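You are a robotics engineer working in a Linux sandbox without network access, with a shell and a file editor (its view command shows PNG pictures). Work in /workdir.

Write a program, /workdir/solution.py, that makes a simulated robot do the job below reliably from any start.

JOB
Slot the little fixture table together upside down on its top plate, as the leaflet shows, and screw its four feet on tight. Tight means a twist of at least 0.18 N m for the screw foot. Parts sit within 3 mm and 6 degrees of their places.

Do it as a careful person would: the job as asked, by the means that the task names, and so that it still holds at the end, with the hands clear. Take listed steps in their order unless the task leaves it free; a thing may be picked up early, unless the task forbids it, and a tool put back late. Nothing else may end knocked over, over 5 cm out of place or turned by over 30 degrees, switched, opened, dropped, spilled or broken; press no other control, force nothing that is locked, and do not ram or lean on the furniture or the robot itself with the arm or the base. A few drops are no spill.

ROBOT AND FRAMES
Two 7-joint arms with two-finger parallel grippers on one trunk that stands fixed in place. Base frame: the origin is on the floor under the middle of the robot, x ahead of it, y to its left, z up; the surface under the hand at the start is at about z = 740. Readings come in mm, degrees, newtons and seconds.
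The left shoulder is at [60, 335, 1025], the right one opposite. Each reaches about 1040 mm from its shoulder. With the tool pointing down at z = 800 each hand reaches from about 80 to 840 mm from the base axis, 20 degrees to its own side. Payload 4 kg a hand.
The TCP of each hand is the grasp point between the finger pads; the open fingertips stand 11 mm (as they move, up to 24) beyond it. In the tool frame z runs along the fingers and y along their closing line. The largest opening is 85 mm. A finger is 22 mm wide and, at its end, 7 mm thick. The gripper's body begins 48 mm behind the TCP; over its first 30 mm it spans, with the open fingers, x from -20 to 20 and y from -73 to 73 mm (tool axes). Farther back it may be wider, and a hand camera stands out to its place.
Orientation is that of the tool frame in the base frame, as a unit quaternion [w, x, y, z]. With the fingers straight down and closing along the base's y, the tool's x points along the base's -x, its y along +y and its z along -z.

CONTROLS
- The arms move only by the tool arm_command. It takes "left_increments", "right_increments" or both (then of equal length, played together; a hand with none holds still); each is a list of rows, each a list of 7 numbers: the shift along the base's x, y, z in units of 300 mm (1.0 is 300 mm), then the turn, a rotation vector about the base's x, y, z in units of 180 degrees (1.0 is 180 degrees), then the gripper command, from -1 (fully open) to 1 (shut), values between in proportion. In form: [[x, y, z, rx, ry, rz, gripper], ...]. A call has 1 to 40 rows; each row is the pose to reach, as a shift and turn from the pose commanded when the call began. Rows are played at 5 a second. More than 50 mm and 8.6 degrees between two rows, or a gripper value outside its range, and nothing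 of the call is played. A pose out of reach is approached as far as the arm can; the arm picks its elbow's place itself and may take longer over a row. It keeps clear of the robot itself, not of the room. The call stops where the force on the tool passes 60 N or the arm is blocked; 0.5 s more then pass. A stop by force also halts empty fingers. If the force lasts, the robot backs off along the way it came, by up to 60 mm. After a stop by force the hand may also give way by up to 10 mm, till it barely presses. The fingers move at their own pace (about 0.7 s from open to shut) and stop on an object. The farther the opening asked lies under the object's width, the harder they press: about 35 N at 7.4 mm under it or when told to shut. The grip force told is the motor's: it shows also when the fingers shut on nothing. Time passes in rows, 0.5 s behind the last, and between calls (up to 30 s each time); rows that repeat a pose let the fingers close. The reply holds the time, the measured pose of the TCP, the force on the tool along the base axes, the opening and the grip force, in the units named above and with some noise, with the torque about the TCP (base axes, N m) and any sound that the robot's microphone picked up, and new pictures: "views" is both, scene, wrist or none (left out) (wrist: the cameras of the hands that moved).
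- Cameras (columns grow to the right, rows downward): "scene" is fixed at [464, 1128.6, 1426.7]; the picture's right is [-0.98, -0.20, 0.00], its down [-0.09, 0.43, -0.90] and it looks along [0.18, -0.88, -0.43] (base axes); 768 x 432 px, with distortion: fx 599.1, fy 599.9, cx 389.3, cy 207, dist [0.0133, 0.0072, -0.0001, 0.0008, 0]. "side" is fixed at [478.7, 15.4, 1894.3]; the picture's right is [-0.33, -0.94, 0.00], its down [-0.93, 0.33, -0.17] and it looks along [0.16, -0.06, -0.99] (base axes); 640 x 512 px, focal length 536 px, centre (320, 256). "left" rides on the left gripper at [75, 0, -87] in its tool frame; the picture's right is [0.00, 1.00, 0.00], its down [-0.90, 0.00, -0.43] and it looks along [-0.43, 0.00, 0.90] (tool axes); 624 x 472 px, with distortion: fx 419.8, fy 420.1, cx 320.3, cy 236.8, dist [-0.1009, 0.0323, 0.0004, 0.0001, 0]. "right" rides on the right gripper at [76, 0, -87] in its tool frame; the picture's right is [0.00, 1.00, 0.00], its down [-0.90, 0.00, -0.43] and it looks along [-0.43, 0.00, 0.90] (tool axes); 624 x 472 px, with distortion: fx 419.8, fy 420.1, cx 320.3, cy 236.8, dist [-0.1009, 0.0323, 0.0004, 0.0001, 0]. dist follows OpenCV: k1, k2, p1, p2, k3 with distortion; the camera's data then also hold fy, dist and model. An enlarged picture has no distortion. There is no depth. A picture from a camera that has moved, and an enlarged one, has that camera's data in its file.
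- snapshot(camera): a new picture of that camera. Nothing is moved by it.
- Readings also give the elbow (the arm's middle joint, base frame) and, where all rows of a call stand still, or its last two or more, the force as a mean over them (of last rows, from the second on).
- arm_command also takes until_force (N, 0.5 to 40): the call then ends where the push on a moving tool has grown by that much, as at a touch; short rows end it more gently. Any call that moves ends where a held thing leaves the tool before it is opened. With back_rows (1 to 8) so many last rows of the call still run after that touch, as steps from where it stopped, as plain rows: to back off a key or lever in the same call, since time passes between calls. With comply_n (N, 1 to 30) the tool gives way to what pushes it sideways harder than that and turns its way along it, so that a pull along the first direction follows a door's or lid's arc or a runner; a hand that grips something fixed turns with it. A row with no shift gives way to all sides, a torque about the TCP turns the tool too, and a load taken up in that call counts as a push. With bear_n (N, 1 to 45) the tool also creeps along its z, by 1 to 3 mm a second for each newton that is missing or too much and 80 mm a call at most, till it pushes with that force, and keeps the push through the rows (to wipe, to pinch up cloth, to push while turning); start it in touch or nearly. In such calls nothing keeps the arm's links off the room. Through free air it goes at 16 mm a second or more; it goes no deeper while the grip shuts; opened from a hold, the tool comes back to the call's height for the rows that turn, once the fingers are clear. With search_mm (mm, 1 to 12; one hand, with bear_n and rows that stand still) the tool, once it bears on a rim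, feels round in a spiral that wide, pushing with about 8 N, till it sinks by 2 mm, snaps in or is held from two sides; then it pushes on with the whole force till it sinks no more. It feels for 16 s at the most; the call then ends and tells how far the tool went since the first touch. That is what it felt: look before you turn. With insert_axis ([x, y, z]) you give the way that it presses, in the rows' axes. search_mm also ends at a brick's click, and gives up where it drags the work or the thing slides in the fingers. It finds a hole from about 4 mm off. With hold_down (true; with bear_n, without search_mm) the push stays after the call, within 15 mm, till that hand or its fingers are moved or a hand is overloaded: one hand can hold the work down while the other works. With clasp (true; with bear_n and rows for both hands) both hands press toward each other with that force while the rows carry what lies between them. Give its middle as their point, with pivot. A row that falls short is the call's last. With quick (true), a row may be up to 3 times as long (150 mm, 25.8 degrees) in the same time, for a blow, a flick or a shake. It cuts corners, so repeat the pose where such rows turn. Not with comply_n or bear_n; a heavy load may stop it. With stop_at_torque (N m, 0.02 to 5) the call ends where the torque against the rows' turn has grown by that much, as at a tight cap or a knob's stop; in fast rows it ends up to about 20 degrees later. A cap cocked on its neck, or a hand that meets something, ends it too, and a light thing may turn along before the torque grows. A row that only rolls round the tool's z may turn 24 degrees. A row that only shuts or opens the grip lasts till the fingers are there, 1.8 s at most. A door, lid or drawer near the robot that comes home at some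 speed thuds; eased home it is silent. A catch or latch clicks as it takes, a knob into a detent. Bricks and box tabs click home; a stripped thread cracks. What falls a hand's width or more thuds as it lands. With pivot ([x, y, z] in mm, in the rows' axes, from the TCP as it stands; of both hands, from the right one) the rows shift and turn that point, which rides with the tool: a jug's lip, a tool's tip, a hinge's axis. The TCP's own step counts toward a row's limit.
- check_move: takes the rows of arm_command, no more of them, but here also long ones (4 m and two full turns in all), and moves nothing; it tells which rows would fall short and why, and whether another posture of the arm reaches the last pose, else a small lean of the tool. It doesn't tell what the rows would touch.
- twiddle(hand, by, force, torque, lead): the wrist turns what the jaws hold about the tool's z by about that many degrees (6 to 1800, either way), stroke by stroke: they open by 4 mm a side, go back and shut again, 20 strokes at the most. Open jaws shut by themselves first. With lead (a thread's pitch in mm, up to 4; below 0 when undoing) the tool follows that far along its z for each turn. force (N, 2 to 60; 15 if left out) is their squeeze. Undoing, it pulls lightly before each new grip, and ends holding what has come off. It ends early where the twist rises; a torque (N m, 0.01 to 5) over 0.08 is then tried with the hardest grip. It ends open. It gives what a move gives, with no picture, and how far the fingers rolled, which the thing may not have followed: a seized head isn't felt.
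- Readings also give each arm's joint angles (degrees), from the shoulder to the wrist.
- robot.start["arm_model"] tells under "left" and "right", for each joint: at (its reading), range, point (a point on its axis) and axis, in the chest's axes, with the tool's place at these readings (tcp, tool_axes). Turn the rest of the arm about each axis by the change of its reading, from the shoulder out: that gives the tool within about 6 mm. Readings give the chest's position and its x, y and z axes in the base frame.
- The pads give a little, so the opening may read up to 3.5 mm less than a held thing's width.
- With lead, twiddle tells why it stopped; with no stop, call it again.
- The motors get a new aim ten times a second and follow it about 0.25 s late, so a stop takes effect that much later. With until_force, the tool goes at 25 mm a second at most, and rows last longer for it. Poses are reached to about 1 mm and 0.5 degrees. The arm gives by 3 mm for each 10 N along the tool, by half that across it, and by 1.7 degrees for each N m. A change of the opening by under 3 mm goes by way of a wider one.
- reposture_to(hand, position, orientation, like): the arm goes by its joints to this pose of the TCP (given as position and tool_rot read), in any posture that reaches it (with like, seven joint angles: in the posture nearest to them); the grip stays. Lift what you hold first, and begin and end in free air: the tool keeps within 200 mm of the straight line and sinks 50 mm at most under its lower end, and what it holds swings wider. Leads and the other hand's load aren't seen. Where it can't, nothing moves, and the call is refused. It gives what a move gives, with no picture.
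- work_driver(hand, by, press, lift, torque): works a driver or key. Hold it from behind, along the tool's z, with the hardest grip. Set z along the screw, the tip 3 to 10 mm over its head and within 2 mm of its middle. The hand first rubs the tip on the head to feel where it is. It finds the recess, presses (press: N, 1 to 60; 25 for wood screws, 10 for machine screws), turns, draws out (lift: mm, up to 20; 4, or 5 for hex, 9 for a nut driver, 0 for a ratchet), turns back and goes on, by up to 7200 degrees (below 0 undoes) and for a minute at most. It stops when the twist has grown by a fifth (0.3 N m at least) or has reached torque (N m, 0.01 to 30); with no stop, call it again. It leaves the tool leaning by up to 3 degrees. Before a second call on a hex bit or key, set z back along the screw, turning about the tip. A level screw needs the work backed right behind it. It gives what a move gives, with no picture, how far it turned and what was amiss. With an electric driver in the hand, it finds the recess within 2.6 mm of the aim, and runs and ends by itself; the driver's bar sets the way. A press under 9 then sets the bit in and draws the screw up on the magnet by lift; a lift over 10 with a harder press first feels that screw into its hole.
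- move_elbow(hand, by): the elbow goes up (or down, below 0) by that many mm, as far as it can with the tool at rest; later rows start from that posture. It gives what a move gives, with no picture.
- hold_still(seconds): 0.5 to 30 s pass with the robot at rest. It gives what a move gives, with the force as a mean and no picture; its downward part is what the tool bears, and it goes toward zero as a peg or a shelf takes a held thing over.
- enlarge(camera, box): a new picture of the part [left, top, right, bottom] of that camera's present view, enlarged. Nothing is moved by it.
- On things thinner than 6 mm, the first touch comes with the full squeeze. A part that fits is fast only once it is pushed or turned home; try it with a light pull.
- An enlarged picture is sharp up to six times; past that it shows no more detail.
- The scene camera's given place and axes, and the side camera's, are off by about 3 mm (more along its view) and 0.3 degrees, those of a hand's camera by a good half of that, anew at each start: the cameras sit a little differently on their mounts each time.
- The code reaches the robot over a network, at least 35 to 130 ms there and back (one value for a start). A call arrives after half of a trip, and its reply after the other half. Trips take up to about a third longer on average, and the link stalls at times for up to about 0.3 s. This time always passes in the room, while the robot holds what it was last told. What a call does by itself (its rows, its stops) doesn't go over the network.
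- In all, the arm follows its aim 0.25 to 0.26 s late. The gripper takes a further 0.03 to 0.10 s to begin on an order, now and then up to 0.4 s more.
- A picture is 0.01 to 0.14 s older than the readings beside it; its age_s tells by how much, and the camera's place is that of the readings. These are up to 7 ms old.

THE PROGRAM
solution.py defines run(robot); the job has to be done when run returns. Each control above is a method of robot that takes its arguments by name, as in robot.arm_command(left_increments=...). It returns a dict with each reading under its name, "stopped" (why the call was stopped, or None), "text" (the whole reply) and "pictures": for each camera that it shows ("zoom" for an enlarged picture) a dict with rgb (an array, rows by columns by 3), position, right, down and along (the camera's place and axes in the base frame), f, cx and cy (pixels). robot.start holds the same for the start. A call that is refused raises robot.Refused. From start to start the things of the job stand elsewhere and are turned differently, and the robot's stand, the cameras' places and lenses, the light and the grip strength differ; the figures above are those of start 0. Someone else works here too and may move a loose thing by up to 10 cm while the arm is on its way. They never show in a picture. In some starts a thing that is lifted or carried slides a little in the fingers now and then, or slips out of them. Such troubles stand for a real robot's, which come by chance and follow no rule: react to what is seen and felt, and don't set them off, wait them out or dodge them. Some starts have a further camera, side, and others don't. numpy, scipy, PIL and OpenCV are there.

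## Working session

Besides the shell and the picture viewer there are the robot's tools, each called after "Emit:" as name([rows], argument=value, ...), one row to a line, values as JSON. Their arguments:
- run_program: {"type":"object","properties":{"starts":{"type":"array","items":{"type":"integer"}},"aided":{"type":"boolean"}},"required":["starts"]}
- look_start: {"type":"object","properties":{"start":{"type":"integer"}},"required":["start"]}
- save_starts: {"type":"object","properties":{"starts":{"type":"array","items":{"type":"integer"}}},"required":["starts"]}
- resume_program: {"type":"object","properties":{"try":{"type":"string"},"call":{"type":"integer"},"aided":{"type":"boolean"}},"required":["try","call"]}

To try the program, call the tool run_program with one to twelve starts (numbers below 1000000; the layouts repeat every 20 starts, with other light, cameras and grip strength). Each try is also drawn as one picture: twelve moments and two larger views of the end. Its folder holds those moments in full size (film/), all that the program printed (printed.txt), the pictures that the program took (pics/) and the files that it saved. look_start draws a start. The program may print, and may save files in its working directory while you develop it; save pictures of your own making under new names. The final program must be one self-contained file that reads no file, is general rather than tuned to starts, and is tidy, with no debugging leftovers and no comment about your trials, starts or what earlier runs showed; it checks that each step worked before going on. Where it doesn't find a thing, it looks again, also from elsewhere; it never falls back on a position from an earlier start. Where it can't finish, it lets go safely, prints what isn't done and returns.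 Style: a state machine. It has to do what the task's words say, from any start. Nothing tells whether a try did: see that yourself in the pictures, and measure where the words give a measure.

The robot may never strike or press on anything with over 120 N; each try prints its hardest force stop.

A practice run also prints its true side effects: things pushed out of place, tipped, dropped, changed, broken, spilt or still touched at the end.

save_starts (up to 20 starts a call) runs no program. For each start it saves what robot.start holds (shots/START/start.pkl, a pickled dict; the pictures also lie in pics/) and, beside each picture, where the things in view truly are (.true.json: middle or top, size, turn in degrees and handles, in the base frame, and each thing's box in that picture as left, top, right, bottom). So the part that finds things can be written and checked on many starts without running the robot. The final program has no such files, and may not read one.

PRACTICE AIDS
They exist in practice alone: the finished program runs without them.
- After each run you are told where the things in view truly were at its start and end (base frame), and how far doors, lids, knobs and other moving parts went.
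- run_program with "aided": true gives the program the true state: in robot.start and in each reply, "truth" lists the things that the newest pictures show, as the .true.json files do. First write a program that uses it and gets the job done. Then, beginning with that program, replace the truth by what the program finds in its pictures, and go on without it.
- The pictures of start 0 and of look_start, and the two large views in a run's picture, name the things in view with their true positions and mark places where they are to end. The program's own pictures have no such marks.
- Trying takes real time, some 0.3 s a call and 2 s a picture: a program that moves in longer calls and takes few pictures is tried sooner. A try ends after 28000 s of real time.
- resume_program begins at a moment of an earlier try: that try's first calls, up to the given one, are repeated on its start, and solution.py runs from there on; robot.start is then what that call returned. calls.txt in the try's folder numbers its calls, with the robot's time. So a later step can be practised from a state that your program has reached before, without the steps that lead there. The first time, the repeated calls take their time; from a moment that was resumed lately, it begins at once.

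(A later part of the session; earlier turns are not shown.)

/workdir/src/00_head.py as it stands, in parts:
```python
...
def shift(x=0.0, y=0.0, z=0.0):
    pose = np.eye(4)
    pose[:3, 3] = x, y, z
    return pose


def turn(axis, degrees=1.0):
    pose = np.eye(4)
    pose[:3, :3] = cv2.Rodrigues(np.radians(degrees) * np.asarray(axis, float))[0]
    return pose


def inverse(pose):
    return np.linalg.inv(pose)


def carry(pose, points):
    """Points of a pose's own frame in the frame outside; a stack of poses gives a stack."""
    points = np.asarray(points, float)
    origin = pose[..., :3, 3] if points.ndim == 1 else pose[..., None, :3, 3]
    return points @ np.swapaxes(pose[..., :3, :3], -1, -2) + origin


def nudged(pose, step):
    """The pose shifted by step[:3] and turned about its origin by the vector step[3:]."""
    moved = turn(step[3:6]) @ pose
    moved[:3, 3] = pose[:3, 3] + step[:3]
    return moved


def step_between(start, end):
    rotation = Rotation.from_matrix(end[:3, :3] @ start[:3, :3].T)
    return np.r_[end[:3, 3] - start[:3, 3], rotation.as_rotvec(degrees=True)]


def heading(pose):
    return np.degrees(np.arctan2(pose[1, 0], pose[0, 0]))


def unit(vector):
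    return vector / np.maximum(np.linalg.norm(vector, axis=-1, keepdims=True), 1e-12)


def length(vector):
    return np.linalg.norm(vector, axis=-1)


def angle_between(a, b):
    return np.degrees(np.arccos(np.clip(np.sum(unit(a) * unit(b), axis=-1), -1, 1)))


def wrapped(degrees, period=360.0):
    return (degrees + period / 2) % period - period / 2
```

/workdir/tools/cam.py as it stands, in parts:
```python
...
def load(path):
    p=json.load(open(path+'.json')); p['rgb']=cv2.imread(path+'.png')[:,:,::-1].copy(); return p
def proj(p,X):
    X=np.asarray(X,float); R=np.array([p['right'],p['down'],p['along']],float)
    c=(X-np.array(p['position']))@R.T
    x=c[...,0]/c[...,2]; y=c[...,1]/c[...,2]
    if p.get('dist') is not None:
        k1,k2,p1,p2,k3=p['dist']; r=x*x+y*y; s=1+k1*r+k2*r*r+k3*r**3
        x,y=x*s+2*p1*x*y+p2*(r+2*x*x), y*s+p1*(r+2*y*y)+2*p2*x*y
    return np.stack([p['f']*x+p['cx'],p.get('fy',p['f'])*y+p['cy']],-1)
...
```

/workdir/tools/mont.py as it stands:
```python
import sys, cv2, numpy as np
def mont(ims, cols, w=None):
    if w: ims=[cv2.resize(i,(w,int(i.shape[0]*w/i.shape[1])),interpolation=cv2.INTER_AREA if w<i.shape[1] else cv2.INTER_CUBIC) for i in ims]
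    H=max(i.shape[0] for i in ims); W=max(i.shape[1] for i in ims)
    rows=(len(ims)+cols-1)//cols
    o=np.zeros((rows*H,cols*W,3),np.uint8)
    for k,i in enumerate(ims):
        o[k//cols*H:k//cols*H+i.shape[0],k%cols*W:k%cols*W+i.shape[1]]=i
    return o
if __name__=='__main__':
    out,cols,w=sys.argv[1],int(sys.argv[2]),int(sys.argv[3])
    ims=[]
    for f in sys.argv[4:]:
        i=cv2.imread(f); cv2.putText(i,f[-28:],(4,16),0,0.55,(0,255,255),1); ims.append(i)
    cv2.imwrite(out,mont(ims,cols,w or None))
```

View /workdir/v/a.png

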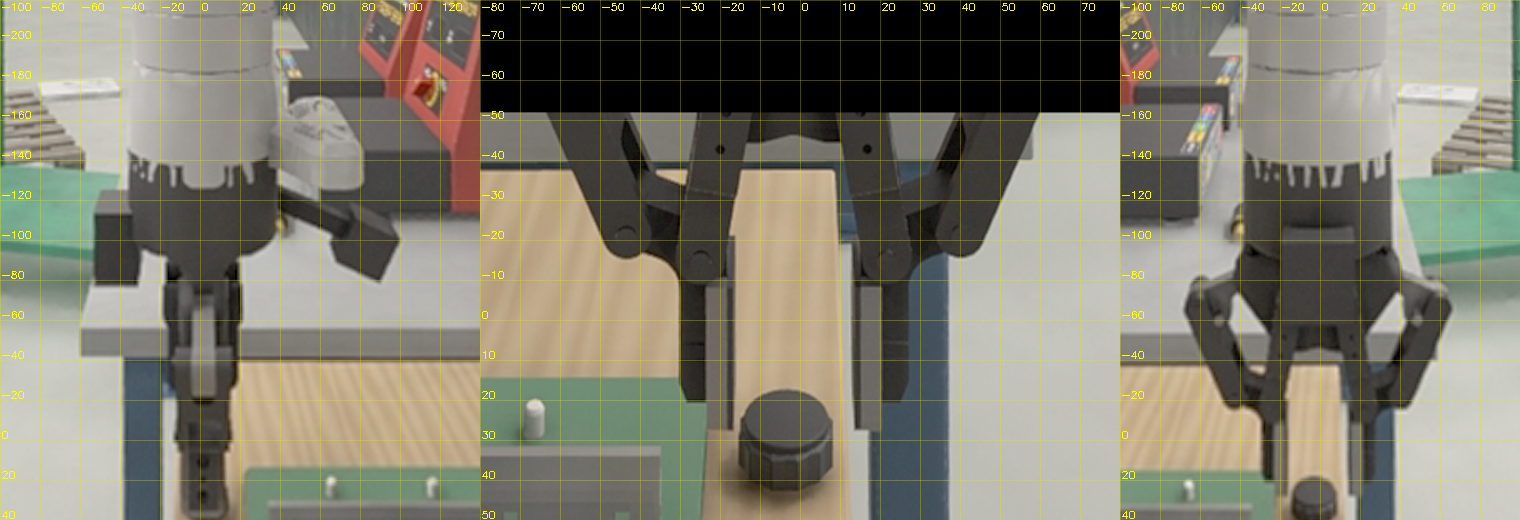

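```bash
cd /workdir
cat > src/10_shapes.py <<'E'
# ---------------------------------------------------------------- shapes

def rectangle(half_x, half_y, x=0.0, y=0.0):
    return np.array([[-1, -1], [1, -1], [1, 1], [-1, 1]]) * [half_x, half_y] + [x, y]


def circle(radius, x=0.0, y=0.0, sides=24):
    angles = np.arange(sides) * 2 * np.pi / sides
    return np.c_[np.cos(angles), np.sin(angles)] * radius / np.cos(np.pi / sides) + [x, y]


def rim(outline, z, facing=1, spacing=5.0):
    """Edge samples round a level face, which lies to the left of its outline.

    A sample is a point, the edge's direction and the normals of the two faces that meet there.
    """
    samples = []
    corners = np.c_[outline, np.full(len(outline), z)]
    for start, end in zip(corners, np.roll(corners, -1, axis=0)):
        count = max(1, round(length(end - start) / spacing))
        along = unit(end - start)
        for share in (np.arange(count) + 0.5) / count:
            samples.append([start + share * (end - start), along, np.cross(along, Z), facing * Z])
    return np.array(samples)


def prism(outline, low, high, spacing=5.0):
    """Edge samples of an outline drawn out along z."""
    walls = unit(np.cross(np.c_[np.roll(outline, -1, axis=0) - outline, np.zeros(len(outline))], Z))
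    count = max(1, round((high - low) / spacing))
    uprights = [[[*corner, low + (high - low) * (k + 0.5) / count], Z, before, after]
                for corner, before, after in zip(outline, np.roll(walls, 1, axis=0), walls)
                for k in range(count)]
    return np.concatenate([rim(outline, high, 1, spacing), rim(outline, low, -1, spacing), uprights])


def rib_edges(outline, holes):
    """Edge samples of a rib that stands on its edge, from its outline in x and z."""
    edges = [prism(np.array(outline, float), -2, 2, 4.0)]
    edges += [rim(circle(8, x, sides=16)[::-1], 2 * side, side)[:, [0, 1, 3, 3]]
              for x in holes for side in (1, -1)]
    return [np.concatenate(edges) @ turn(X, 90)[:3, :3].T]


def notched_side(half_length, notches):
    """A rib's notched side, as its lower side from left to right."""
    notch = np.array([[-4.8, -18], [-2.3, -14], [-2.3, 0.3], [2.3, 0.3], [2.3, -14], [4.8, -18]])
    return np.vstack([[-half_length, -14], [2.5 - half_length, -18],
                      *[notch + [x, 0] for x in notches],
                      [half_length - 2.5, -18], [half_length, -14]])


def block(half_x, half_y, low, high, x=0.0, y=0.0, rounding=0.0):
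    """A box, as its middle, its half sizes and the radius of its upright edges."""
    return [x, y, (low + high) / 2, half_x, half_y, (high - low) / 2, rounding]


def peg(radius, low, high, x=0.0, y=0.0):
    return block(radius, radius, low, high, x, y, radius)


def skin_of(blocks, spacing):
    """Points that cover the surface of the blocks."""
    skin = []
    for box in np.asarray(blocks, float):
        half, rounding = box[3:6], box[6]
        ticks = [np.linspace(-h, h, int(np.ceil(2 * h / spacing)) + 1) for h in half]
        points = np.stack(np.meshgrid(*ticks), axis=-1).reshape(-1, 3)
        points = points[np.any(np.abs(points) > half - 1e-6, axis=1)]
        core = np.clip(points[:, :2], rounding - half[:2], half[:2] - rounding)
        out = points[:, :2] - core
        points[:, :2] = core + unit(out) * np.minimum(length(out), rounding)[:, None]
        skin.append(points + box[:3])
    return np.concatenate(skin)


class Shape:
    """A kind of rigid thing: edge samples for the cameras, and blocks for keeping clear of it."""

    def __init__(self, name, edges, blocks):
        self.name = name
        self.edges = np.concatenate(edges) if edges else np.zeros((0, 4, 3))
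        bend = angle_between(self.edges[:, 2], self.edges[:, 3])
        self.smooth = (bend > 1) & (bend < 25)
        self.blocks = np.array(blocks, float)
        self.low = (self.blocks[:, :3] - self.blocks[:, 3:6]).min(axis=0)
        self.high = (self.blocks[:, :3] + self.blocks[:, 3:6]).max(axis=0)

    def facing(self, eyes, chosen=slice(None)):
        """Which edge samples show from these places, given in the shape's own frame."""
        edges = self.edges[chosen]
        first, second = (eyes @ edges[:, k].T > np.sum(edges[:, 0] * edges[:, k], axis=1)
                         for k in (2, 3))
        return np.where(self.smooth[chosen], first ^ second, first | second)


class Thing:
    """A shape at a pose."""

    def __init__(self, shape, pose):
        self.shape = shape
        self.pose = pose

    @property
    def middle(self):
        return self.pose[:3, 3]

    def distance(self, points, limit=30.0):
        """How far the points lie from the thing (below 0 inside it), up to the limit."""
        local = carry(inverse(self.pose), points)
        result = np.full(local.shape[:-1], float(limit))
        near = np.all((local > self.shape.low - limit) & (local < self.shape.high + limit), axis=-1)
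        if near.any():
            boxes = self.shape.blocks
            out = np.abs(local[near][:, None] - boxes[:, :3]) - boxes[:, 3:6]
            flat = out[..., :2] + boxes[:, 6:]
            side = length(np.maximum(flat, 0)) + np.minimum(flat.max(axis=-1), 0) - boxes[:, 6]
            gaps = (np.hypot(np.maximum(side, 0), np.maximum(out[..., 2], 0))
                    + np.minimum(np.maximum(side, out[..., 2]), 0))
            result[near] = np.minimum(gaps.min(axis=1), limit)
        return result

    def hides(self, eye, points):
        """Whether the thing stands between the eye and each point."""
        back = inverse(self.pose)
        eye = carry(back, eye)
        rays = carry(back, points) - eye
        rays[np.abs(rays) < 1e-9] = 1e-9
        boxes = self.shape.blocks
        half = boxes[:, 3:6] - 0.1 - boxes[:, 6:] * [0.3, 0.3, 0]
        first = (boxes[:, :3] - half - eye) / rays[:, None]
        second = (boxes[:, :3] + half - eye) / rays[:, None]
        enter = np.minimum(first, second).max(axis=-1)
        leave = np.maximum(first, second).min(axis=-1)
        return np.any((enter < leave) & (leave > 0) & (enter < 1 - 0.5 / length(rays)[:, None]), axis=1)


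LONG_RIB_X = (82.5, 47.5, -47.5, -82.5)
CROSS_RIB_Y = (-132.5, -97.5, 0.0, 97.5, 132.5)
CORNERS = ((65, -115), (65, 115), (-65, -115), (-65, 115))
SLOTS = list(itertools.product(LONG_RIB_X, (-65.4, 65.4)))
HOLES = list(itertools.product((-64.5, -21.5, 21.5, 64.5), (-115, -69, -23, 23, 69, 115)))
TAB = np.array([[-12, -18], [-12, -21.7], [-10.2, -23.5], [10.2, -23.5], [12, -21.7], [12, -18]])

PLATE = Shape(
    "top plate",
    [rim(rectangle(100, 150), 0, spacing=12)[:, [0, 1, 3, 3]]]
    + [rim(rectangle(4.3, 15.6, *at), 0, spacing=3) for at in SLOTS]
    + [rim(rectangle(2.2, 12.5, *at)[::-1], 0, spacing=4) for at in SLOTS]
    + [rim(circle(8, *at, sides=12)[::-1], 0) for at in HOLES],
    [block(100, 150, -6, 0)])
LONG_RIB = Shape(
    "long rib",
    rib_edges([[-144, -18], *TAB - [65, 0], *TAB + [65, 0], [144, -18],
               *-notched_side(144, CROSS_RIB_Y)], (-69, -23, 23, 69)),
    [block(144, 2, -18, -0.3), block(12, 2, -23.5, -18, -65), block(12, 2, -23.5, -18, 65)]
    + [block(half, 2, -0.3, 18, side * x) for side in (-1, 1)
       for x, half in ((48.75, 46.45), (115, 15.2), (139.4, 4.6))])
CROSS_RIB = Shape(
    "cross rib",
    rib_edges([*notched_side(94, LONG_RIB_X[::-1]), [94, 18], [-94, 18]], (-21.5, 21.5)),
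    [block(94, 2, 0.3, 18), block(45.2, 2, -18, 0.3)]
    + [block(half, 2, -18, 0.3, side * x) for side in (-1, 1) for x, half in ((65, 15.2), (89.4, 4.6))])
LEG = Shape(
    "stub leg",
    [prism(rectangle(15, 15), -40, 40), prism(circle(4), 40, 58, 4.0)],
    [block(15, 15, -40, 40), peg(4, 40, 58)])
BAR = Shape(
    "tie bar",
    [prism(np.array([[-74, -12], [74, -12], [78, -8], [78, 8], [74, 12], [-74, 12], [-78, 8],
                     [-78, -8]], float), -3, 3)]
    + [rim(circle(4.75, x, sides=16)[::-1], 3 * side, side)[:, [0, 1, 3, 3]]
       for x in (-65, 65) for side in (1, -1)],
    [block(78, 12, -3, 3, rounding=5)])
FOOT = Shape(
    "screw foot",
    [prism(circle(9), -10, -6), prism(circle(16.7, sides=32), -6, 6, 3.0), rim(circle(15, sides=32), 9)],
    [peg(9, -10, -6), peg(17, -6, 6), peg(15, 6, 9)])
LONG_RACK = Shape(
    "long rib rack",
    [rim(rectangle(150, 115), 0, spacing=10)],
    [block(150, 115, -12, 0)] + [block(5, 62.5, 0, 20, x, -42.5) for x in (-120, 120)])
CROSS_RACK = Shape(
    "cross rib rack",
    [rim(rectangle(160, 128), 0, spacing=10)],
    [block(160, 128, -12, 0)] + [block(5, 80, 0, 16, x, 35) for x in (-120, 10)]
    + [peg(3, 0, 13, x, -100) for x in (-105, -35, 35, 105)]
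    + [block(17, 4, 0, 7, x, y) for x in (83, 137) for y in (-10, 80)])


def finger_reach(opening):
    """How far the fingertips stand beyond the TCP at this opening."""
    return np.sqrt(57.15 ** 2 - (opening / 2 - 5) ** 2) - 32.8


def finger_blocks(opening):
    tip, inner = finger_reach(opening), opening / 2
    return [block(half, (outer - start) / 2, tip - high, tip - low, 0, side * (inner + (outer + start) / 2))
            for side in (-1, 1)
            for half, start, outer, low, high in ((11, 0, 7.5, 0, 6), (11, 0, 14, 6, 39),
                                                  (18, 1, 33, 39, 62))]


HAND_BODY = [block(20, 70, -92, -48), peg(42, -310, -92), block(22, 20, -125, -78, 80),
             block(22, 46, -175, -122, 60), block(12, 20, -125, -78, -44)]


def hand_shape(opening):
    return Shape("hand", [], finger_blocks(opening) + HAND_BODY[:2])


def hand_skin(opening):
    fingers = finger_blocks(opening)
    return np.concatenate([skin_of(fingers[0:2] + fingers[3:5], 7.5), skin_of(fingers[2::3], 12.0),
                           skin_of(HAND_BODY, 24.0)])


def clearance(skin, poses, obstacles, limit=30.0):
    """For each pose, the least distance between the skin at that pose and the obstacles."""
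    points = carry(poses, skin)
    gaps = np.full(points.shape[:-2], float(limit))
    for thing in obstacles:
        gaps = np.minimum(gaps, thing.distance(points, limit).min(axis=-1))
    return gaps


E
cat > src/20_vision.py <<'E'
# ---------------------------------------------------------------- pictures and edge fitting

FLAT = np.diag([10.0, 10.0, 0.01, 0.001, 0.001, 10.0])
FREE = np.diag([10.0, 10.0, 10.0, 10.0, 10.0, 10.0])


class Picture:
    """An undistorted picture, with its camera's pose and the hands that may be in it."""

    def __init__(self, data, pose, hands):
        self.rgb = data["rgb"]
        self.focal = data["f"]
        self.centre = np.array([data["cx"], data["cy"]]) - 0.5
        self.pose = pose
        self.hands = hands
        smooth = cv2.GaussianBlur(self.rgb.astype(np.float32), (0, 0), 0.7)
        self.tones = np.log(smooth + 20.0)

    @property
    def eye(self):
        return self.pose[:3, 3]

    def project(self, points):
        local = (points - self.eye) @ self.pose[:3, :3]
        return local[..., :2] / np.maximum(local[..., 2:], 1.0) * self.focal + self.centre

    def shows(self, points, things=()):
        """Whether each point lies in the picture, with no hand and none of the things before it."""
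        pixels = self.project(points)
        shown = np.all((pixels > 3) & (pixels < np.array(self.rgb.shape[1::-1]) - 4), axis=1)
        for thing in (*self.hands, *things):
            if shown.any():
                shown[shown] = ~thing.hides(self.eye, points[shown])
        return shown

    def sample(self, image, points):
        """The image's values at a two-dimensional array of points."""
        pixels = self.project(points).astype(np.float32)
        return cv2.remap(image, pixels, None, cv2.INTER_LINEAR, borderMode=cv2.BORDER_REPLICATE)

    def edges_shown(self, thing, others):
        """The thing's edge samples that the picture should show, in the thing's own frame."""
        eye = carry(inverse(thing.pose), self.eye)
        edges = thing.shape.edges[thing.shape.facing(eye)]
        edges = edges[np.abs(np.sum(unit(edges[:, 0] - eye) * edges[:, 1], axis=1)) < 0.96]
        return edges[self.shows(carry(thing.pose, edges[:, 0]), [thing, *others])]

    def contrast_across(self, edges, pose, reach):
        """Contrast along a short line across each edge sample: (offsets, directions, contrasts)."""
        points, along = carry(pose, edges[:, 0]), edges[:, 1] @ pose[:3, :3].T
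        across = unit(np.cross(along, points - self.eye))
        pixel = max(np.median(length(points - self.eye)) / self.focal, reach / 16)
        steps = int(np.ceil(max(reach / pixel, 1.5) * 2)) + 2
        offsets = np.arange(-steps, steps + 1) * pixel / 2
        lines = points[:, None] + offsets[:, None] * across[:, None]
        tones = sum(self.sample(self.tones, lines + k * along[:, None]) for k in (-0.8, 0, 0.8)) / 3
        return offsets[2:-2], across, length(tones[:, 4:] - tones[:, :-4])

    def nearest_edges(self, edges, pose, reach):
        """Where the picture's edges lie beside the samples: (directions, offsets, strengths)."""
        offsets, across, contrast = self.contrast_across(edges, pose, reach)
        before, here, after = contrast[:, :-2], contrast[:, 1:-1], contrast[:, 2:]
        strength = np.where((here >= before) & (here > after), here ** 2 / (here ** 2 + 0.1 ** 2), 0)
        best = np.argmax(strength * np.exp(-(offsets[1:-1] / offsets[-1]) ** 2), axis=1)
        before, here, after, strength = (values[np.arange(len(best)), best]
                                         for values in (before, here, after, strength))
        fine = np.clip((after - before) / np.maximum(4 * here - 2 * before - 2 * after, 1e-6), -0.5, 0.5)
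        return across, offsets[best + 1] + fine * (offsets[1] - offsets[0]), strength


def fit(shape, pose, pictures, others=(), freedom=FREE, reaches=(3.0, 2.0, 1.2, 0.8)):
    """Draw the shape's edges onto those in the pictures.

    Each row of freedom is a step (shift, turn) that the pose may well be off by.  Gives the pose,
    and the share of the edges that are found where that pose has them.
    """
    start, amounts, support = pose, np.zeros(len(freedom)), 0.0
    for reach in reaches:
        rows, gaps, weights, slack = [], [], [], []
        for picture in pictures:
            edges = picture.edges_shown(Thing(shape, pose), others)
            if len(edges):
                across, offsets, strength = picture.nearest_edges(edges, pose, reach)
                arms = edges[:, 0] @ pose[:3, :3].T
                rows.append(np.c_[across, np.radians(np.cross(arms, across))] @ freedom.T)
                gaps.append(offsets + rows[-1] @ amounts)
                weights.append(strength)
                slack.append(np.full(len(edges), 0.6 + 0.6 * length(pose[:3, 3] - picture.eye) / picture.focal))
        if sum(map(len, gaps)) < 10:
            return pose, 0.0
        rows, gaps, weights, slack = map(np.concatenate, (rows, gaps, weights, slack))
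        for scale in (1.0, 0.6, 0.4, 0.3, 0.3):
            trust = weights / (1 + ((gaps - rows @ amounts) / (scale * reach)) ** 2) ** 2
            amounts = np.linalg.solve((rows.T * trust) @ rows + np.eye(len(freedom)), (rows.T * trust) @ gaps)
        pose = nudged(start, amounts @ freedom)
        support = np.mean(weights * (np.abs(gaps - rows @ amounts) < slack))
    return pose, support


def slide_onto(shape, pose, pictures, others, steps):
    """The pose after that one of the small steps which puts most contrast under the edges."""
    scores = np.zeros(len(steps))
    for picture in pictures:
        edges = picture.edges_shown(Thing(shape, pose), others)
        if len(edges):
            arms = edges[:, 0] @ pose[:3, :3].T
            reach = length(steps[:, :3]).max() + np.radians(length(steps[:, 3:]).max()) * length(arms).max()
            offsets, across, contrast = picture.contrast_across(edges, pose, reach)
            moves = steps @ np.c_[across, np.radians(np.cross(arms, across))].T
            index = np.clip(np.rint((moves - offsets[0]) / (offsets[1] - offsets[0])), 0, len(offsets) - 1)
            scores += (contrast / (contrast + 0.3))[np.arange(len(edges)), index.astype(int)].sum(axis=1)
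    return nudged(pose, steps[np.argmax(scores - 1e-3 * length(steps))])


def flat_steps(span, turn_span):
    """A grid of steps over the bench: shifts in x and y, and turns about z."""
    shifts, turns = np.linspace(-span, span, 15), np.linspace(-turn_span, turn_span, 9)
    return np.array([[x, y, 0, 0, 0, a] for x in shifts for y in shifts for a in turns])


E
python3 - <<'E'
import pickle,numpy as np,cv2,sys
sys.path.insert(0,'tools')
from cam import *
import json
def ch(p,X):
    uv=proj(p,np.array(X,float)).astype(int); ok=(uv[:,0]>0)&(uv[:,0]<624)&(uv[:,1]>0)&(uv[:,1]<290)
    if ok.sum()<5: return None
    return p['rgb'][uv[ok,1],uv[ok,0]].astype(float)
for s in range(0,20,2):
    d=pickle.load(open(f'shots/{s}/start.pkl','rb'))
    for c in ('left','right'):
        i=cv2.blur(d['pictures'][c]['rgb'].astype(np.float32),(3,3))[:290].reshape(-1,3)+3; a=np.log(i[:,0]/i[:,1]); b=np.log(i[:,2]/i[:,1]); v=i[:,1]
        out=[]
        for n,m in (('wood',(a-b>.4)&(a<.7)),('green',(a<-.25)&(b<-.05)),('red',a>.8),('floor',(abs(a-b)<.3)&(v>110)),('dark',(abs(a-b)<.3)&(abs(a)<.2)&(v<90))):
            if m.sum()>200: out.append('%s %.2f %.2f %d'%(n,np.median(a[m]),np.median(b[m]),np.median(v[m])))
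        print(s,c[0],' | '.join(out))
E
```

```text
0 l wood 0.26 -0.35 118 | green -0.34 -0.33 78 | floor 0.06 -0.07 143 | dark 0.06 -0.00 64
0 r wood 0.21 -0.31 143 | green -0.35 -0.28 94 | floor 0.01 -0.05 176 | dark 0.00 0.04 81
2 l wood 0.20 -0.38 121 | green -0.39 -0.36 69 | floor -0.02 -0.12 136 | dark -0.03 -0.05 73
2 r wood 0.20 -0.34 122 | green -0.39 -0.31 76 | floor -0.02 -0.08 139 | dark -0.03 0.01 67
4 l wood 0.22 -0.38 136 | green -0.34 -0.35 73 | floor 0.02 -0.12 149 | dark 0.01 -0.01 75
4 r wood 0.21 -0.38 168 | green -0.37 -0.36 109 | floor 0.01 -0.12 188 | dark -0.01 -0.12 75
6 l wood 0.17 -0.31 100 | floor -0.06 -0.02 120 | dark -0.05 -0.02 80
6 r wood 0.17 -0.28 123 | green -0.44 -0.25 74 | floor -0.05 -0.03 138 | dark -0.06 -0.01 67
8 l green -0.55 -0.19 74 | floor -0.15 0.02 140 | dark -0.12 0.03 70
8 r wood 0.16 -0.29 121 | green -0.46 -0.26 71 | floor -0.06 -0.03 132 | dark -0.07 0.07 65
10 l wood 0.17 -0.31 123 | green -0.44 -0.29 74 | floor -0.03 -0.05 130 | dark -0.05 0.04 63
10 r wood 0.17 -0.32 119 | green -0.43 -0.29 65 | floor -0.04 -0.05 129 | dark -0.05 0.03 64
12 l wood 0.14 -0.29 125 | green -0.49 -0.26 82 | floor -0.08 -0.03 136 | dark -0.08 -0.00 69
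12 r wood 0.19 -0.31 131 | green -0.40 -0.28 81 | floor -0.03 -0.05 148 | dark -0.03 -0.02 74
14 l wood 0.19 -0.39 88 | green -0.46 -0.39 55 | floor -0.03 -0.12 120 | dark -0.03 -0.12 78
14 r wood 0.22 -0.39 128 | green -0.36 -0.35 88 | floor 0.01 -0.13 141 | dark 0.00 -0.03 68
16 l wood 0.15 -0.30 144 | green -0.44 -0.27 92 | floor -0.05 -0.04 151 | dark -0.07 0.07 73
16 r wood 0.18 -0.34 153 | green -0.39 -0.30 86 | floor -0.03 -0.07 160 | dark -0.04 0.01 79
18 l wood 0.17 -0.35 123 | green -0.44 -0.32 72 | floor -0.05 -0.07 144 | dark -0.06 0.02 66
18 r wood 0.19 -0.33 128 | green -0.41 -0.29 84 | floor -0.03 -0.05 150 | dark -0.04 0.03 71
```

```bash
cd /workdir; cat > src/30_arm.py <<'E'
# ---------------------------------------------------------------- the arms

UPPER_ARM, FOREARM, WRIST_TO_TCP = 420.8, 314.4, 309.5
LONGEST_STRETCH = 727.0
WIDEST = 85.0
DOWN = turn(Y, 180)
ROW_UNITS = np.array([300.0, 300.0, 300.0, 180.0, 180.0, 180.0])


class Setback(Exception):
    """A step went otherwise than meant; the job looks round and takes it up again."""


class Rig:
    """The robot with its newest readings."""

    def __init__(self, robot):
        self.robot = robot
        self.readings = robot.start
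        self.arms = (Arm(self, "left"), Arm(self, "right"))

    def call(self, control, **arguments):
        """Run a control that moves; gives why it was stopped, or None."""
        try:
            self.readings = getattr(self.robot, control)(**arguments)
        except self.robot.Refused as refusal:
            raise Setback(f"{control} was refused: {refusal}") from None
        return self.readings["stopped"]


class Arm:
    """One arm: its readings, its reach, its moves and its camera."""

    def __init__(self, rig, name):
        self.rig = rig
        self.name = name
        self.side = 1 if name == "left" else -1
        self.shoulder = np.add(rig.readings["chest position"], rig.readings["arm_model"][name]["point"][1])
        self.opening = WIDEST
        first = rig.readings["pictures"][name]
        camera = shift(*first["position"])
        camera[:3, :3] = Rotation.from_matrix(np.c_[first["right"], first["down"], first["along"]]).as_matrix()
        self.mount = inverse(self.pose) @ camera
        self.lens = Picture(first, np.eye(4), [])

    def reading(self, what):
        return np.array(self.rig.readings[f"{self.name}_{what}"], float)

    @property
    def other(self):
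        return self.rig.arms[self.side > 0]

    @property
    def pose(self):
        pose = shift(*self.reading("position"))
        pose[:3, :3] = Rotation.from_quat(np.roll(self.reading("tool_rot"), -1)).as_matrix()
        return pose

    @property
    def width(self):
        return float(self.reading("grip_width"))

    def posture(self, poses):
        """About how the arm stands at these poses: shoulder to wrist, the wrist's bend and its roll."""
        span = poses[..., :3, 3] - WRIST_TO_TCP * poses[..., :3, 2] - self.shoulder
        stretch = np.clip(length(span), 200, UPPER_ARM + FOREARM - 1)[..., None]
        ahead = (UPPER_ARM ** 2 - FOREARM ** 2 + stretch ** 2) / (2 * stretch)
        out = unit(np.cross(Z, span))
        elbow_way = 0.92 * np.cross(unit(span), out) + 0.39 * self.side * out
        forearm = (stretch - ahead) * unit(span) - np.sqrt(UPPER_ARM ** 2 - ahead ** 2) * elbow_way
        x, y, z = np.moveaxis(np.einsum("...i,...ij->...j", forearm, poses[..., :3, :3]), -1, 0)
        return length(span), np.degrees(np.arctan2(np.hypot(x, y), z)), -self.side * np.degrees(np.arctan2(y, x))

    def reaches(self, poses, spare=0.0):
        stretch, bend, roll = self.posture(poses)
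        return (stretch > 300) & (stretch < LONGEST_STRETCH - spare) & (bend > 18) & (bend < 110) & (abs(roll) < 150)

    def within_reach(self, pose):
        """The pose, leaned about the TCP by as much as the arm needs to get there."""
        axis = unit(np.cross(pose[:3, 2], pose[:3, 3] - self.shoulder))
        for lean in range(60):
            leaned = nudged(pose, np.r_[0, 0, 0, lean * axis])
            stretch, bend, _ = self.posture(leaned)
            if stretch < LONGEST_STRETCH + 4 and bend < 114:
                break
        return leaned

    def route(self, stations, pace=45.0, start=None):
        """Rows' poses through the stations, rolling the way round that the wrist allows."""
        roll = self.reading("joint angles")[6] if start is None else self.posture(start)[2]
        start = self.pose if start is None else start
        poses = []
        for end in stations:
            swing = unit(np.cross(start[:3, 2], end[:3, 2])) * angle_between(start[:3, 2], end[:3, 2])
            twist = heading(inverse(turn(swing) @ start) @ end)
            if abs(twist) > 10:
                wanted = self.side * (self.posture(end)[2] - roll)
                twist = wanted + wrapped(twist - wanted)
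            step = np.r_[end[:3, 3] - start[:3, 3], swing]
            count = int(max(length(step[:3]) / pace, np.hypot(length(swing), twist) / min(7.0, pace))) + 1
            poses += [nudged(start, step * k / count) @ turn(Z, twist * k / count) for k in range(1, count + 1)]
            start, roll = end, self.posture(end)[2]
        return poses

    def play(self, poses, opening=None, **options):
        """Play the poses as rows; gives why the arm stopped, or None."""
        if opening is not None:
            self.opening = opening
        grip = float(np.clip(1 - 2 * self.opening / WIDEST, -1, 1))
        poses = list(poses)
        while poses:
            start = last = self.pose
            rows = []
            while poses and len(rows) < 40:
                step = step_between(last, poses[0])
                excess = max(length(step[:3]) / 49.0, length(step[3:]) / 8.4)
                last = nudged(last, step / np.ceil(excess)) if excess > 1 else poses.pop(0)
                rows.append([*(step_between(start, last) / ROW_UNITS).tolist(), grip])
            stopped = self.rig.call("arm_command", **{f"{self.name}_increments": rows}, **options)
            if stopped:
                return stopped
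        return None

    def move(self, *stations, pace=45.0, opening=None, **options):
        poses = self.route(stations, pace)
        return self.play(poses + poses[-1:], opening, **options)

    def grip(self, opening):
        self.play([self.pose] * 2, opening)

    def picture(self, subject=None):
        """A picture from the hand's camera: all of its view, or enlarged round the subject's points."""
        camera = self.pose @ self.mount
        size = np.array(self.lens.rgb.shape[1::-1])
        middle, share = size / 2, 1.0
        if subject is not None:
            pixels = np.clip(self.lens.project(carry(inverse(camera), subject)), 0, size)
            share = np.clip(np.max(np.ptp(pixels, axis=0) / size), 0.18, 1.0)
            middle = np.clip((pixels.min(axis=0) + pixels.max(axis=0)) / 2, share * size / 2, size - share * size / 2)
        box = np.rint(np.r_[middle - share * size / 2, middle + share * size / 2]).astype(int).tolist()
        data = self.rig.robot.enlarge(camera=self.name, box=box)["pictures"]["zoom"]
        return Picture(data, camera, [Thing(hand_shape(arm.width), arm.pose) for arm in (self, self.other)])


E
cat > exp/dbg.py <<'E'


# ================= development only
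import pickle as _pickle, time as _time, json as _json, builtins as _b, traceback as _tb
np.set_printoptions(suppress=True, precision=2, linewidth=200)
_T0=_time.time(); _LOGF=open('log.txt','w'); _N=[0]; _META=open('meta.pkl','wb')
def print(*a):
    _b.print(*a,file=_LOGF); _LOGF.flush()
def pp(T):
    return '[%.1f %.1f %.1f | yaw %.2f z %s]'%(*T[:3,3],heading(T),np.round(T[:3,2],3).tolist())
_call=Rig.call
def _logged(self,control,**a):
    _N[0]+=1; s=_call(self,control,**a); r=self.readings
    h=a.get('hand') or ('left' if 'left_increments' in a else 'right')
    extra=[l[:330].replace("; the commanded pose now lies on the row's line, as far along as the tool got",'').replace('the force on the tool changed by as much as was asked','touch') for l in r['text'].split('\n') if not l.startswith(('left_','right_','chest','t:','truth')) and 'joints allow' not in l]
    o={k:(len(v) if 'incr' in k else v) for k,v in a.items() if k!='hand'}
    print('   #%d'%_N[0],h[0],'t%.0f/%.0f'%(r['t'],_time.time()-_T0),' '.join('%s=%s'%('n' if 'incr' in k else k,v) for k,v in o.items()),r[h+'_position'],'F',r[h+'_force'],'T',r[h+'_torque'],'w',r[h+'_grip_width'],r[h+'_finger_force'],*extra)
    _pickle.dump(('call',_N[0],{k:v for k,v in r.items() if k not in('pictures','text')}),_META)
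    return s
Rig.call=_logged
_picture=Arm.picture
def _lp(self,*a,**k):
    _N[0]+=1; p=_picture(self,*a,**k); p.n=_N[0]
    import os
    f=sorted((x for x in os.listdir('pics') if x.endswith('zoom.png')),key=lambda x:int(x.split('_')[0]))
    cv2.imwrite('p%d.jpg'%p.n,p.rgb[:,:,::-1],[cv2.IMWRITE_JPEG_QUALITY,96,cv2.IMWRITE_JPEG_SAMPLING_FACTOR,0x111111])
    _pickle.dump(('pic',p.n,dict(arm=self.name,f=p.focal,cx=p.centre[0]+.5,cy=p.centre[1]+.5,pose=p.pose,hands=[(a.width,a.pose) for a in (self,self.other)])),_META); _META.flush()
    print('   #%d'%p.n,self.name[0],'picture')
    return p
Arm.picture=_lp
E
python3 - <<'E'
import pickle,types
for f in ['00_head','10_shapes','20_vision','30_arm']: exec(open(f'src/{f}.py').read())
_,start,LOG=pickle.load(open('runs/008_start9/log.pkl','rb'))
rig=Rig(types.SimpleNamespace(start=start))
for r in LOG[1::2]:
    rig.readings=r
    for a in rig.arms:
        if abs(a.pose[1,3])<400 and a.pose[0,3]>500:
            sp=a.pose[:3,3]-309.5*a.pose[:3,2]-a.shoulder; e=a.reading('elbow')-a.shoulder; out=unit(np.cross(Z,sp))
            print(a.name[0],np.round(a.posture(a.pose)),a.reading('joint angles')[3:],round(np.degrees(np.arctan2(e@out*a.side,e@np.cross(unit(sp),out)))))
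print(len(hand_skin(20)),[len(s.edges) for s in (PLATE,LONG_RIB,CROSS_RIB,LEG,BAR,FOOT)])
E
df -h /workdir | tail -1
```

```text
r [737. 105. 152.] [  4.   33.1 106.  152.2] 42
r [669.  74.  92.] [49.7 25.6 73.4 91.3] 25
r [443.  27.   2.] [107.5  44.3  15.8  21.2] 10
r [582.  50. -49.] [ 76.8   9.7  45.6 -33.3] 7
r [459.  35. -65.] [104.3  11.2  26.3 -35.1] 5
r [ 491.   31. -160.] [  98.4  -15.7   21.8 -103.2] -6
l [738. 105. 143.] [  3.7  55.2 106.  142.5] 63
l [675.  73.  51.] [47.8 44.2 76.8 42.9] 45
l [588.  50.  -6.] [74.7 40.1 51.5 -9.7] 31
l [ 343.   40. -166.] [128.7  28.8 -37.  -70.9] -27
l [ 502.   33. -116.] [  95.4   31.9   25.7 -100.6] 12
l [ 585.   53. -170.] [  76.4    5.4   47.8 -152.2] 5
598 [692, 594, 382, 256, 212, 296]
/dev/vda        252G  1.7G   80G   3% /
```

```bash
cd /workdir; cat > exp/common.py <<'E'
def tool(p,az,tilt=0,side=0):
    return shift(*p)@turn(Z,az)@turn(X,side)@turn(Y,-tilt)@DOWN
SIGHTS=np.array([turn(Z,a)@turn(Y,l)@turn(Z,r-a) for l in (0,10,20,30,40,50) for a in range(0,360 if l else 1,30) for r in range(0,360,15)])
def viewpoints(arm,target,distance):
    poses=SIGHTS@DOWN@turn(Y,15)
    poses[:,:3,3]=target+distance*SIGHTS[:,:3,2]-poses[:,:3,:3]@arm.mount[:3,3]
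    ok=arm.reaches(poses,5)&(arm.posture(poses)[1]>30)
    return poses[ok],SIGHTS[ok,:3,2]
def park(A): A.move(*[A.within_reach(p) for p in [tool([420,A.side*430,1000],180)]])
def calibrate(rig,plate):
    obs=[]
    for k,A in enumerate(rig.arms):
        park(A.other)
        for roll,lean in ((135,0),(45,35),(-45,10),(-135,35)):
            P,S=viewpoints(A,plate[:3,3],330)
            T=P[np.argmin(abs(A.posture(P)[2]-roll)+2*abs(angle_between(S,Z)-lean))]
            A.move(T); pic=A.picture()
            p=slide_onto(PLATE,plate,[pic],[],flat_steps(4,.5)); p,s=fit(PLATE,p,[pic],[],FREE,(2,1.5,1,1))
            print(pp(p),s); obs.append((k,A.pose,inverse(p)@pic.pose))
    def res(q):
        pl=nudged(plate,np.r_[q[12:15],0,0,q[15]])
        return np.concatenate([step_between(T,pl@C@inverse(nudged(rig.arms[k].mount,q[6*k:6*k+6])))/[.3,.3,.3,.08,.08,.08] for k,T,C in obs]+[q[:12]/np.tile([2,2,2,.2,.2,.2],2)])
    r=optimize.least_squares(res,np.zeros(16),loss='soft_l1'); print(r.x,np.std(r.fun))
    for k,A in enumerate(rig.arms): A.mount=nudged(A.mount,r.x[6*k:6*k+6])
    _pickle.dump([A.mount for A in rig.arms],open('mounts.pkl','wb'))
    return nudged(plate,np.r_[r.x[12:15],0,0,r.x[15]])
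def look(A,target,dist,subject=None,lean=0):
    P,S=viewpoints(A,np.array(target,float),dist)
    T=P[np.argmin(abs(A.posture(P)[2]-A.reading('joint angles')[6])+4*abs(angle_between(S,Z)-lean))]; A.move(T); return A.picture(subject)
def run(robot):
    try: main(Rig(robot))
    except Exception: print(_tb.format_exc())
E
cat > exp/e3.py <<'E'
def main(rig):
    L,R=rig.arms
    plate=calibrate(rig,shift(700,-10,746)); print(pp(plate))
    tip=shift(-11,0,-finger_reach(39))
    hook=lambda dx,dz: plate@tool([-64.5+dx,0,dz],0,20)@tip
    R.move(hook(0,60),opening=39); R.move(hook(-2,5)); R.move(hook(-2,-12),pace=2,until_force=12)
    T=R.pose
    for k in range(1,4): R.move(shift(-36*k)@T,pace=5,until_force=40)
    R.move(shift(2,0,0)@R.pose,shift(2,0,100)@R.pose)
    R.opening=85
    pic=look(R,plate[:3,3]-[100,0,0],330)
    p=slide_onto(PLATE,shift(-100)@plate,[pic],[],flat_steps(7,2)); plate,s=fit(PLATE,p,[pic],[],FLAT); print(pp(plate),s)
    park(R)
    rib=shift(684,218,778)@turn(Z,1.2)
    pic=look(L,rib[:3,3],330)
    p=slide_onto(LONG_RIB,rib,[pic],[],flat_steps(3,1)); rib,s=fit(LONG_RIB,p,[pic],[],FLAT); print(pp(rib),s)
    p,s=fit(LONG_RIB,rib,[pic],[],FREE); print(pp(p),s)
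    G=tool([0,0,18],180)
    L.move(shift(0,0,50)@rib@G,opening=20); L.move(rib@G,pace=8,until_force=8); L.grip(0); L.move(shift(0,0,40)@L.pose,pace=8)
    held=inverse(G)
    goal=plate@shift(82.5,0,18)@turn(Z,90)
    L.move(shift(0,0,130)@rib@G,shift(0,0,130)@goal@G,shift(0,0,12)@goal@G)
    P,S=viewpoints(R,goal[:3,3],420); T=P[np.argmin(angle_between(S,np.array([-.5,-.5,.64]))*4+abs(R.posture(P)[2]))]; R.move(T)
    pics=[L.picture(),R.picture(carry(goal,[[-160,0,40],[160,0,40],[-160,0,-40],[160,0,-40]]))]
    for pic in pics:
        p,s=fit(PLATE,plate,[pic],[Thing(LONG_RIB,L.pose@held)],FLAT); print('plate',pp(p),s)
        p,s=fit(LONG_RIB,L.pose@held,[pic],[],FREE*.1); print('rib',pp(p),s)
    print(pp(goal),pp(L.pose@held))
    _pickle.dump((plate,),open('state.pkl','wb'))
    L.move(shift(0,0,8)@goal@G,pace=1,until_force=5)
    L.move(shift(0,0,-5)@goal@G,pace=1,until_force=5); print(step_between(goal,L.pose@held))
    L.play([L.pose]*2,bear_n=10,search_mm=3); print(step_between(goal,L.pose@held))
    R.picture(carry(goal,[[-160,0,40],[160,0,40],[-160,0,-40],[160,0,-40]]))
    L.grip(20); L.move(shift(0,0,60)@L.pose,pace=10)
    pics=[L.picture(),R.picture(carry(goal,[[-160,0,40],[160,0,40],[-160,0,-40],[160,0,-40]]))]
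    p,s=fit(LONG_RIB,goal,pics,[],FREE); print('rib',pp(p),s,step_between(goal,p))
E
cat > tools/b.sh <<'E'
#!/bin/bash
cd /workdir; cat src/00_head.py src/10_shapes.py src/20_vision.py src/30_arm.py exp/dbg.py exp/common.py "$@" > solution.py
E
cat > tools/last <<'E'
#!/bin/bash
ls -d /workdir/runs/* | sort -V | tail -${1:-1}
E
chmod +x tools/*; tools/b.sh exp/e3.py
```

```text
(no output)
```

Emit:
run_program(starts=[9], aided=true)

```text
start 9: the program ran to its end; ended at 108 s after 46 calls; force stops 0; side effects: none; picture: runs/010_start9/film.png
truly, at the start (base frame, mm): long rib middle [682.0, 323.0, 775.0], turned 1.0 degrees; long rib middle [683.0, 288.0, 775.0], turned 1.0 degrees; long rib middle [684.0, 253.0, 775.0], turned 1.0 degrees; long rib middle [684.0, 218.0, 775.0], turned 1.0 degrees; cross rib middle [635.0, -215.0, 774.0], turned 0.0 degrees; cross rib middle [635.0, -250.0, 774.0], turned 0.0 degrees; cross rib middle [635.0, -285.0, 774.0], turned 0.0 degrees; cross rib middle [635.0, -320.0, 774.0], turned 0.0 degrees; cross rib middle [635.0, -355.0, 774.0], turned 0.0 degrees; stub leg middle [768.0, 451.0, 789.0], turned -24.0 degrees; stub leg middle [530.0, 449.0, 789.0], turned -59.0 degrees; stub leg middle [592.0, 528.0, 755.0], turned -158.0 degrees; stub leg middle [902.0, 345.0, 755.0], turned -179.0 degrees; tie bar middle [773.0, -285.0, 762.0], turned -90.0 degrees; tie bar middle [827.0, -285.0, 762.0], turned -90.0 degrees; screw foot middle [656.0, -487.0, 749.0], turned 81.0 degrees
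truly, at the end (base frame, mm): long rib middle [682.0, 323.0, 775.0], turned 1.0 degrees; long rib middle [683.0, 288.0, 775.0], turned 1.0 degrees; long rib middle [684.0, 253.0, 775.0], turned 1.0 degrees; long rib middle [690.0, -9.0, 767.0], turned 90.0 degrees; cross rib middle [635.0, -215.0, 774.0], turned 0.0 degrees; cross rib middle [635.0, -250.0, 774.0], turned 0.0 degrees; cross rib middle [635.0, -285.0, 774.0], turned 0.0 degrees; cross rib middle [635.0, -320.0, 774.0], turned 0.0 degrees; cross rib middle [635.0, -355.0, 774.0], turned 0.0 degrees; stub leg middle [768.0, 451.0, 789.0], turned -24.0 degrees; stub leg middle [530.0, 449.0, 789.0], turned -59.0 degrees; stub leg middle [592.0, 528.0, 755.0], turned -158.0 degrees; stub leg middle [902.0, 345.0, 755.0], turned -179.0 degrees; tie bar middle [773.0, -285.0, 762.0], turned -90.0 degrees; tie bar middle [827.0, -285.0, 762.0], turned -90.0 degrees; screw foot middle [656.0, -487.0, 749.0], turned 81.0 degrees
```

```bash
cd /workdir; d=$(tools/last); grep -v picture $d/log.txt | tail -n +18; python3 tools/mont.py v/a.png 3 0 $(ls -v $d/p*.jpg | tail -6)
```

```text
[699.8 -12.1 744.5 | yaw -0.25 z [0.004, 0.004, 1.0]] 0.9378918
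[ 0.22  1.23  1.88  0.25  0.03 -0.08  1.07 -0.91 -0.1   0.03  0.08 -0.03  1.02 -0.14 -0.47 -0.02] 1.3771462510907937
[701.0 -10.1 745.5 | yaw -0.02 z [0.0, 0.0, 1.0]]
   #19 r t42/36 n=25 [640.0, -11.1, 829.8] F [-1.1, -0.1, 0.4] T [-0.01, 0.01, -0.02] w 38.2 0.1
   #20 r t43/37 n=3 [638.5, -9.1, 774.9] F [0.9, -0.2, -1.1] T [-0.08, 0.01, -0.01] w 38.2 0.0
   #21 r t46/40 n=10 until_force=12 [637.3, -10.2, 771.1] F [-0.6, -0.2, 0.8] T [0.02, 0.02, 0.03] w 38.2 0.0 stopped in row 9 (right hand): touch
   #22 r t48/42 n=9 until_force=40 [600.8, -10.4, 770.7] F [0.3, -0.3, -0.7] T [0.02, -0.03, 0.01] w 38.2 0.1
   #23 r t50/44 n=9 until_force=40 [565.1, -10.3, 771.5] F [0.9, -1.0, -0.5] T [0.03, -0.02, 0.0] w 38.2 0.1
   #24 r t53/46 n=9 until_force=40 [529.8, -9.2, 771.3] F [0.1, -0.2, -0.3] T [0.0, 0.01, 0.0] w 38.2 0.0
   #25 r t54/47 n=5 [529.7, -10.8, 870.4] F [0.4, 0.4, -0.8] T [0.02, -0.02, 0.02] w 38.2 0.0
   #26 r t57/49 n=10 [636.9, -45.7, 971.7] F [0.5, 0.9, 0.0] T [-0.02, 0.02, 0.0] w 84.7 0.1
[605.6 -10.0 745.5 | yaw 0.01 z [-0.0, 0.0, 1.0]] 0.22635634
   #28 r t62/54 n=21 [420.7, -428.4, 1000.7] F [-0.6, 0.4, 0.5] T [0.02, 0.02, 0.01] w 84.7 0.1
   #29 l t64/56 n=8 [635.3, 231.3, 1006.1] F [0.2, 0.1, 0.0] T [0.03, -0.03, -0.01] w 85.4 0.1
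[683.6 218.8 778.0 | yaw 1.03 z [0.0, 0.0, 1.0]] 0.9476439
[683.7 218.1 776.6 | yaw 0.99 z [-0.003, 0.005, 1.0]] 0.95960474
   #31 l t66/58 n=5 [682.7, 218.9, 846.7] F [0.0, -0.4, -0.7] T [-0.02, 0.01, -0.01] w 19.7 0.0
   #32 l t69/59 n=8 until_force=8 [683.4, 218.5, 794.4] F [-0.4, -0.1, -0.7] T [-0.03, 0.01, 0.0] w 19.7 0.1
   #33 l t70/61 n=2 [683.3, 218.6, 794.3] F [-0.5, -0.7, 0.2] T [0.01, -0.13, 0.01] w 3.9 19.2
   #34 l t72/63 n=7 [684.1, 219.5, 835.6] F [-0.6, -0.9, -3.3] T [-0.01, -0.02, -0.02] w 3.9 18.8
   #35 l t78/69 n=20 [688.5, -9.6, 791.3] F [0.6, -1.0, -2.9] T [0.03, 0.0, 0.03] w 3.9 19.2
   #36 r t81/72 n=10 [562.8, -100.7, 1044.7] F [-0.3, 0.5, -0.5] T [-0.01, 0.02, 0.01] w 84.7 0.1
plate [605.1 -9.9 745.5 | yaw -0.43 z [0.0, 0.0, 1.0]] 0.30925113
rib [688.8 -9.6 774.2 | yaw 89.73 z [0.0, -0.003, 1.0]] 0.9557542
plate [606.1 -10.4 745.5 | yaw -0.12 z [0.0, 0.0, 1.0]] 0.2520117
rib [689.5 -8.9 774.4 | yaw 89.87 z [0.004, -0.002, 1.0]] 0.8480361
[688.1 -10.0 763.5 | yaw 90.01 z [-0.0, 0.0, 1.0]] [688.5 -9.5 774.0 | yaw 89.84 z [-0.001, -0.001, 1.0]]
   #39 l t83/74 n=4 until_force=5 [687.4, -10.9, 789.3] F [-0.3, -0.3, -2.9] T [0.0, 0.01, 0.04] w 3.9 19.1
   #40 l t85/77 n=14 until_force=5 [687.2, -11.2, 785.7] F [-0.5, 1.0, -2.0] T [-0.05, -0.07, -0.03] w 3.9 18.8 stopped in row 9 (left hand): touch
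[-0.87 -1.19  4.17  0.    0.    0.31]
   #41 l t102/102 n=2 bear_n=10 search_mm=3 [691.2, -9.9, 784.6] F [0.1, 1.8, 5.7] T [0.05, -0.01, 0.1] w 3.9 19.0 the left tool went since the first touch: [3.6, 1.5, -1.1]
[ 3.18  0.11  3.07  0.   -0.16 -0.42]
   #43 l t105/106 n=2 [690.7, -9.7, 783.7] F [0.1, -0.5, -0.2] T [0.02, 0.01, 0.02] w 20.2 0.1
   #44 l t107/107 n=8 [690.4, -11.5, 842.3] F [-0.3, -0.1, 0.0] T [0.06, -0.03, 0.02] w 20.2 0.0
rib [686.7 -8.3 769.4 | yaw 89.55 z [0.01, 0.013, 1.0]] 0.3497719 [-1.4   1.68  5.92 -0.76  0.56 -0.46]
```

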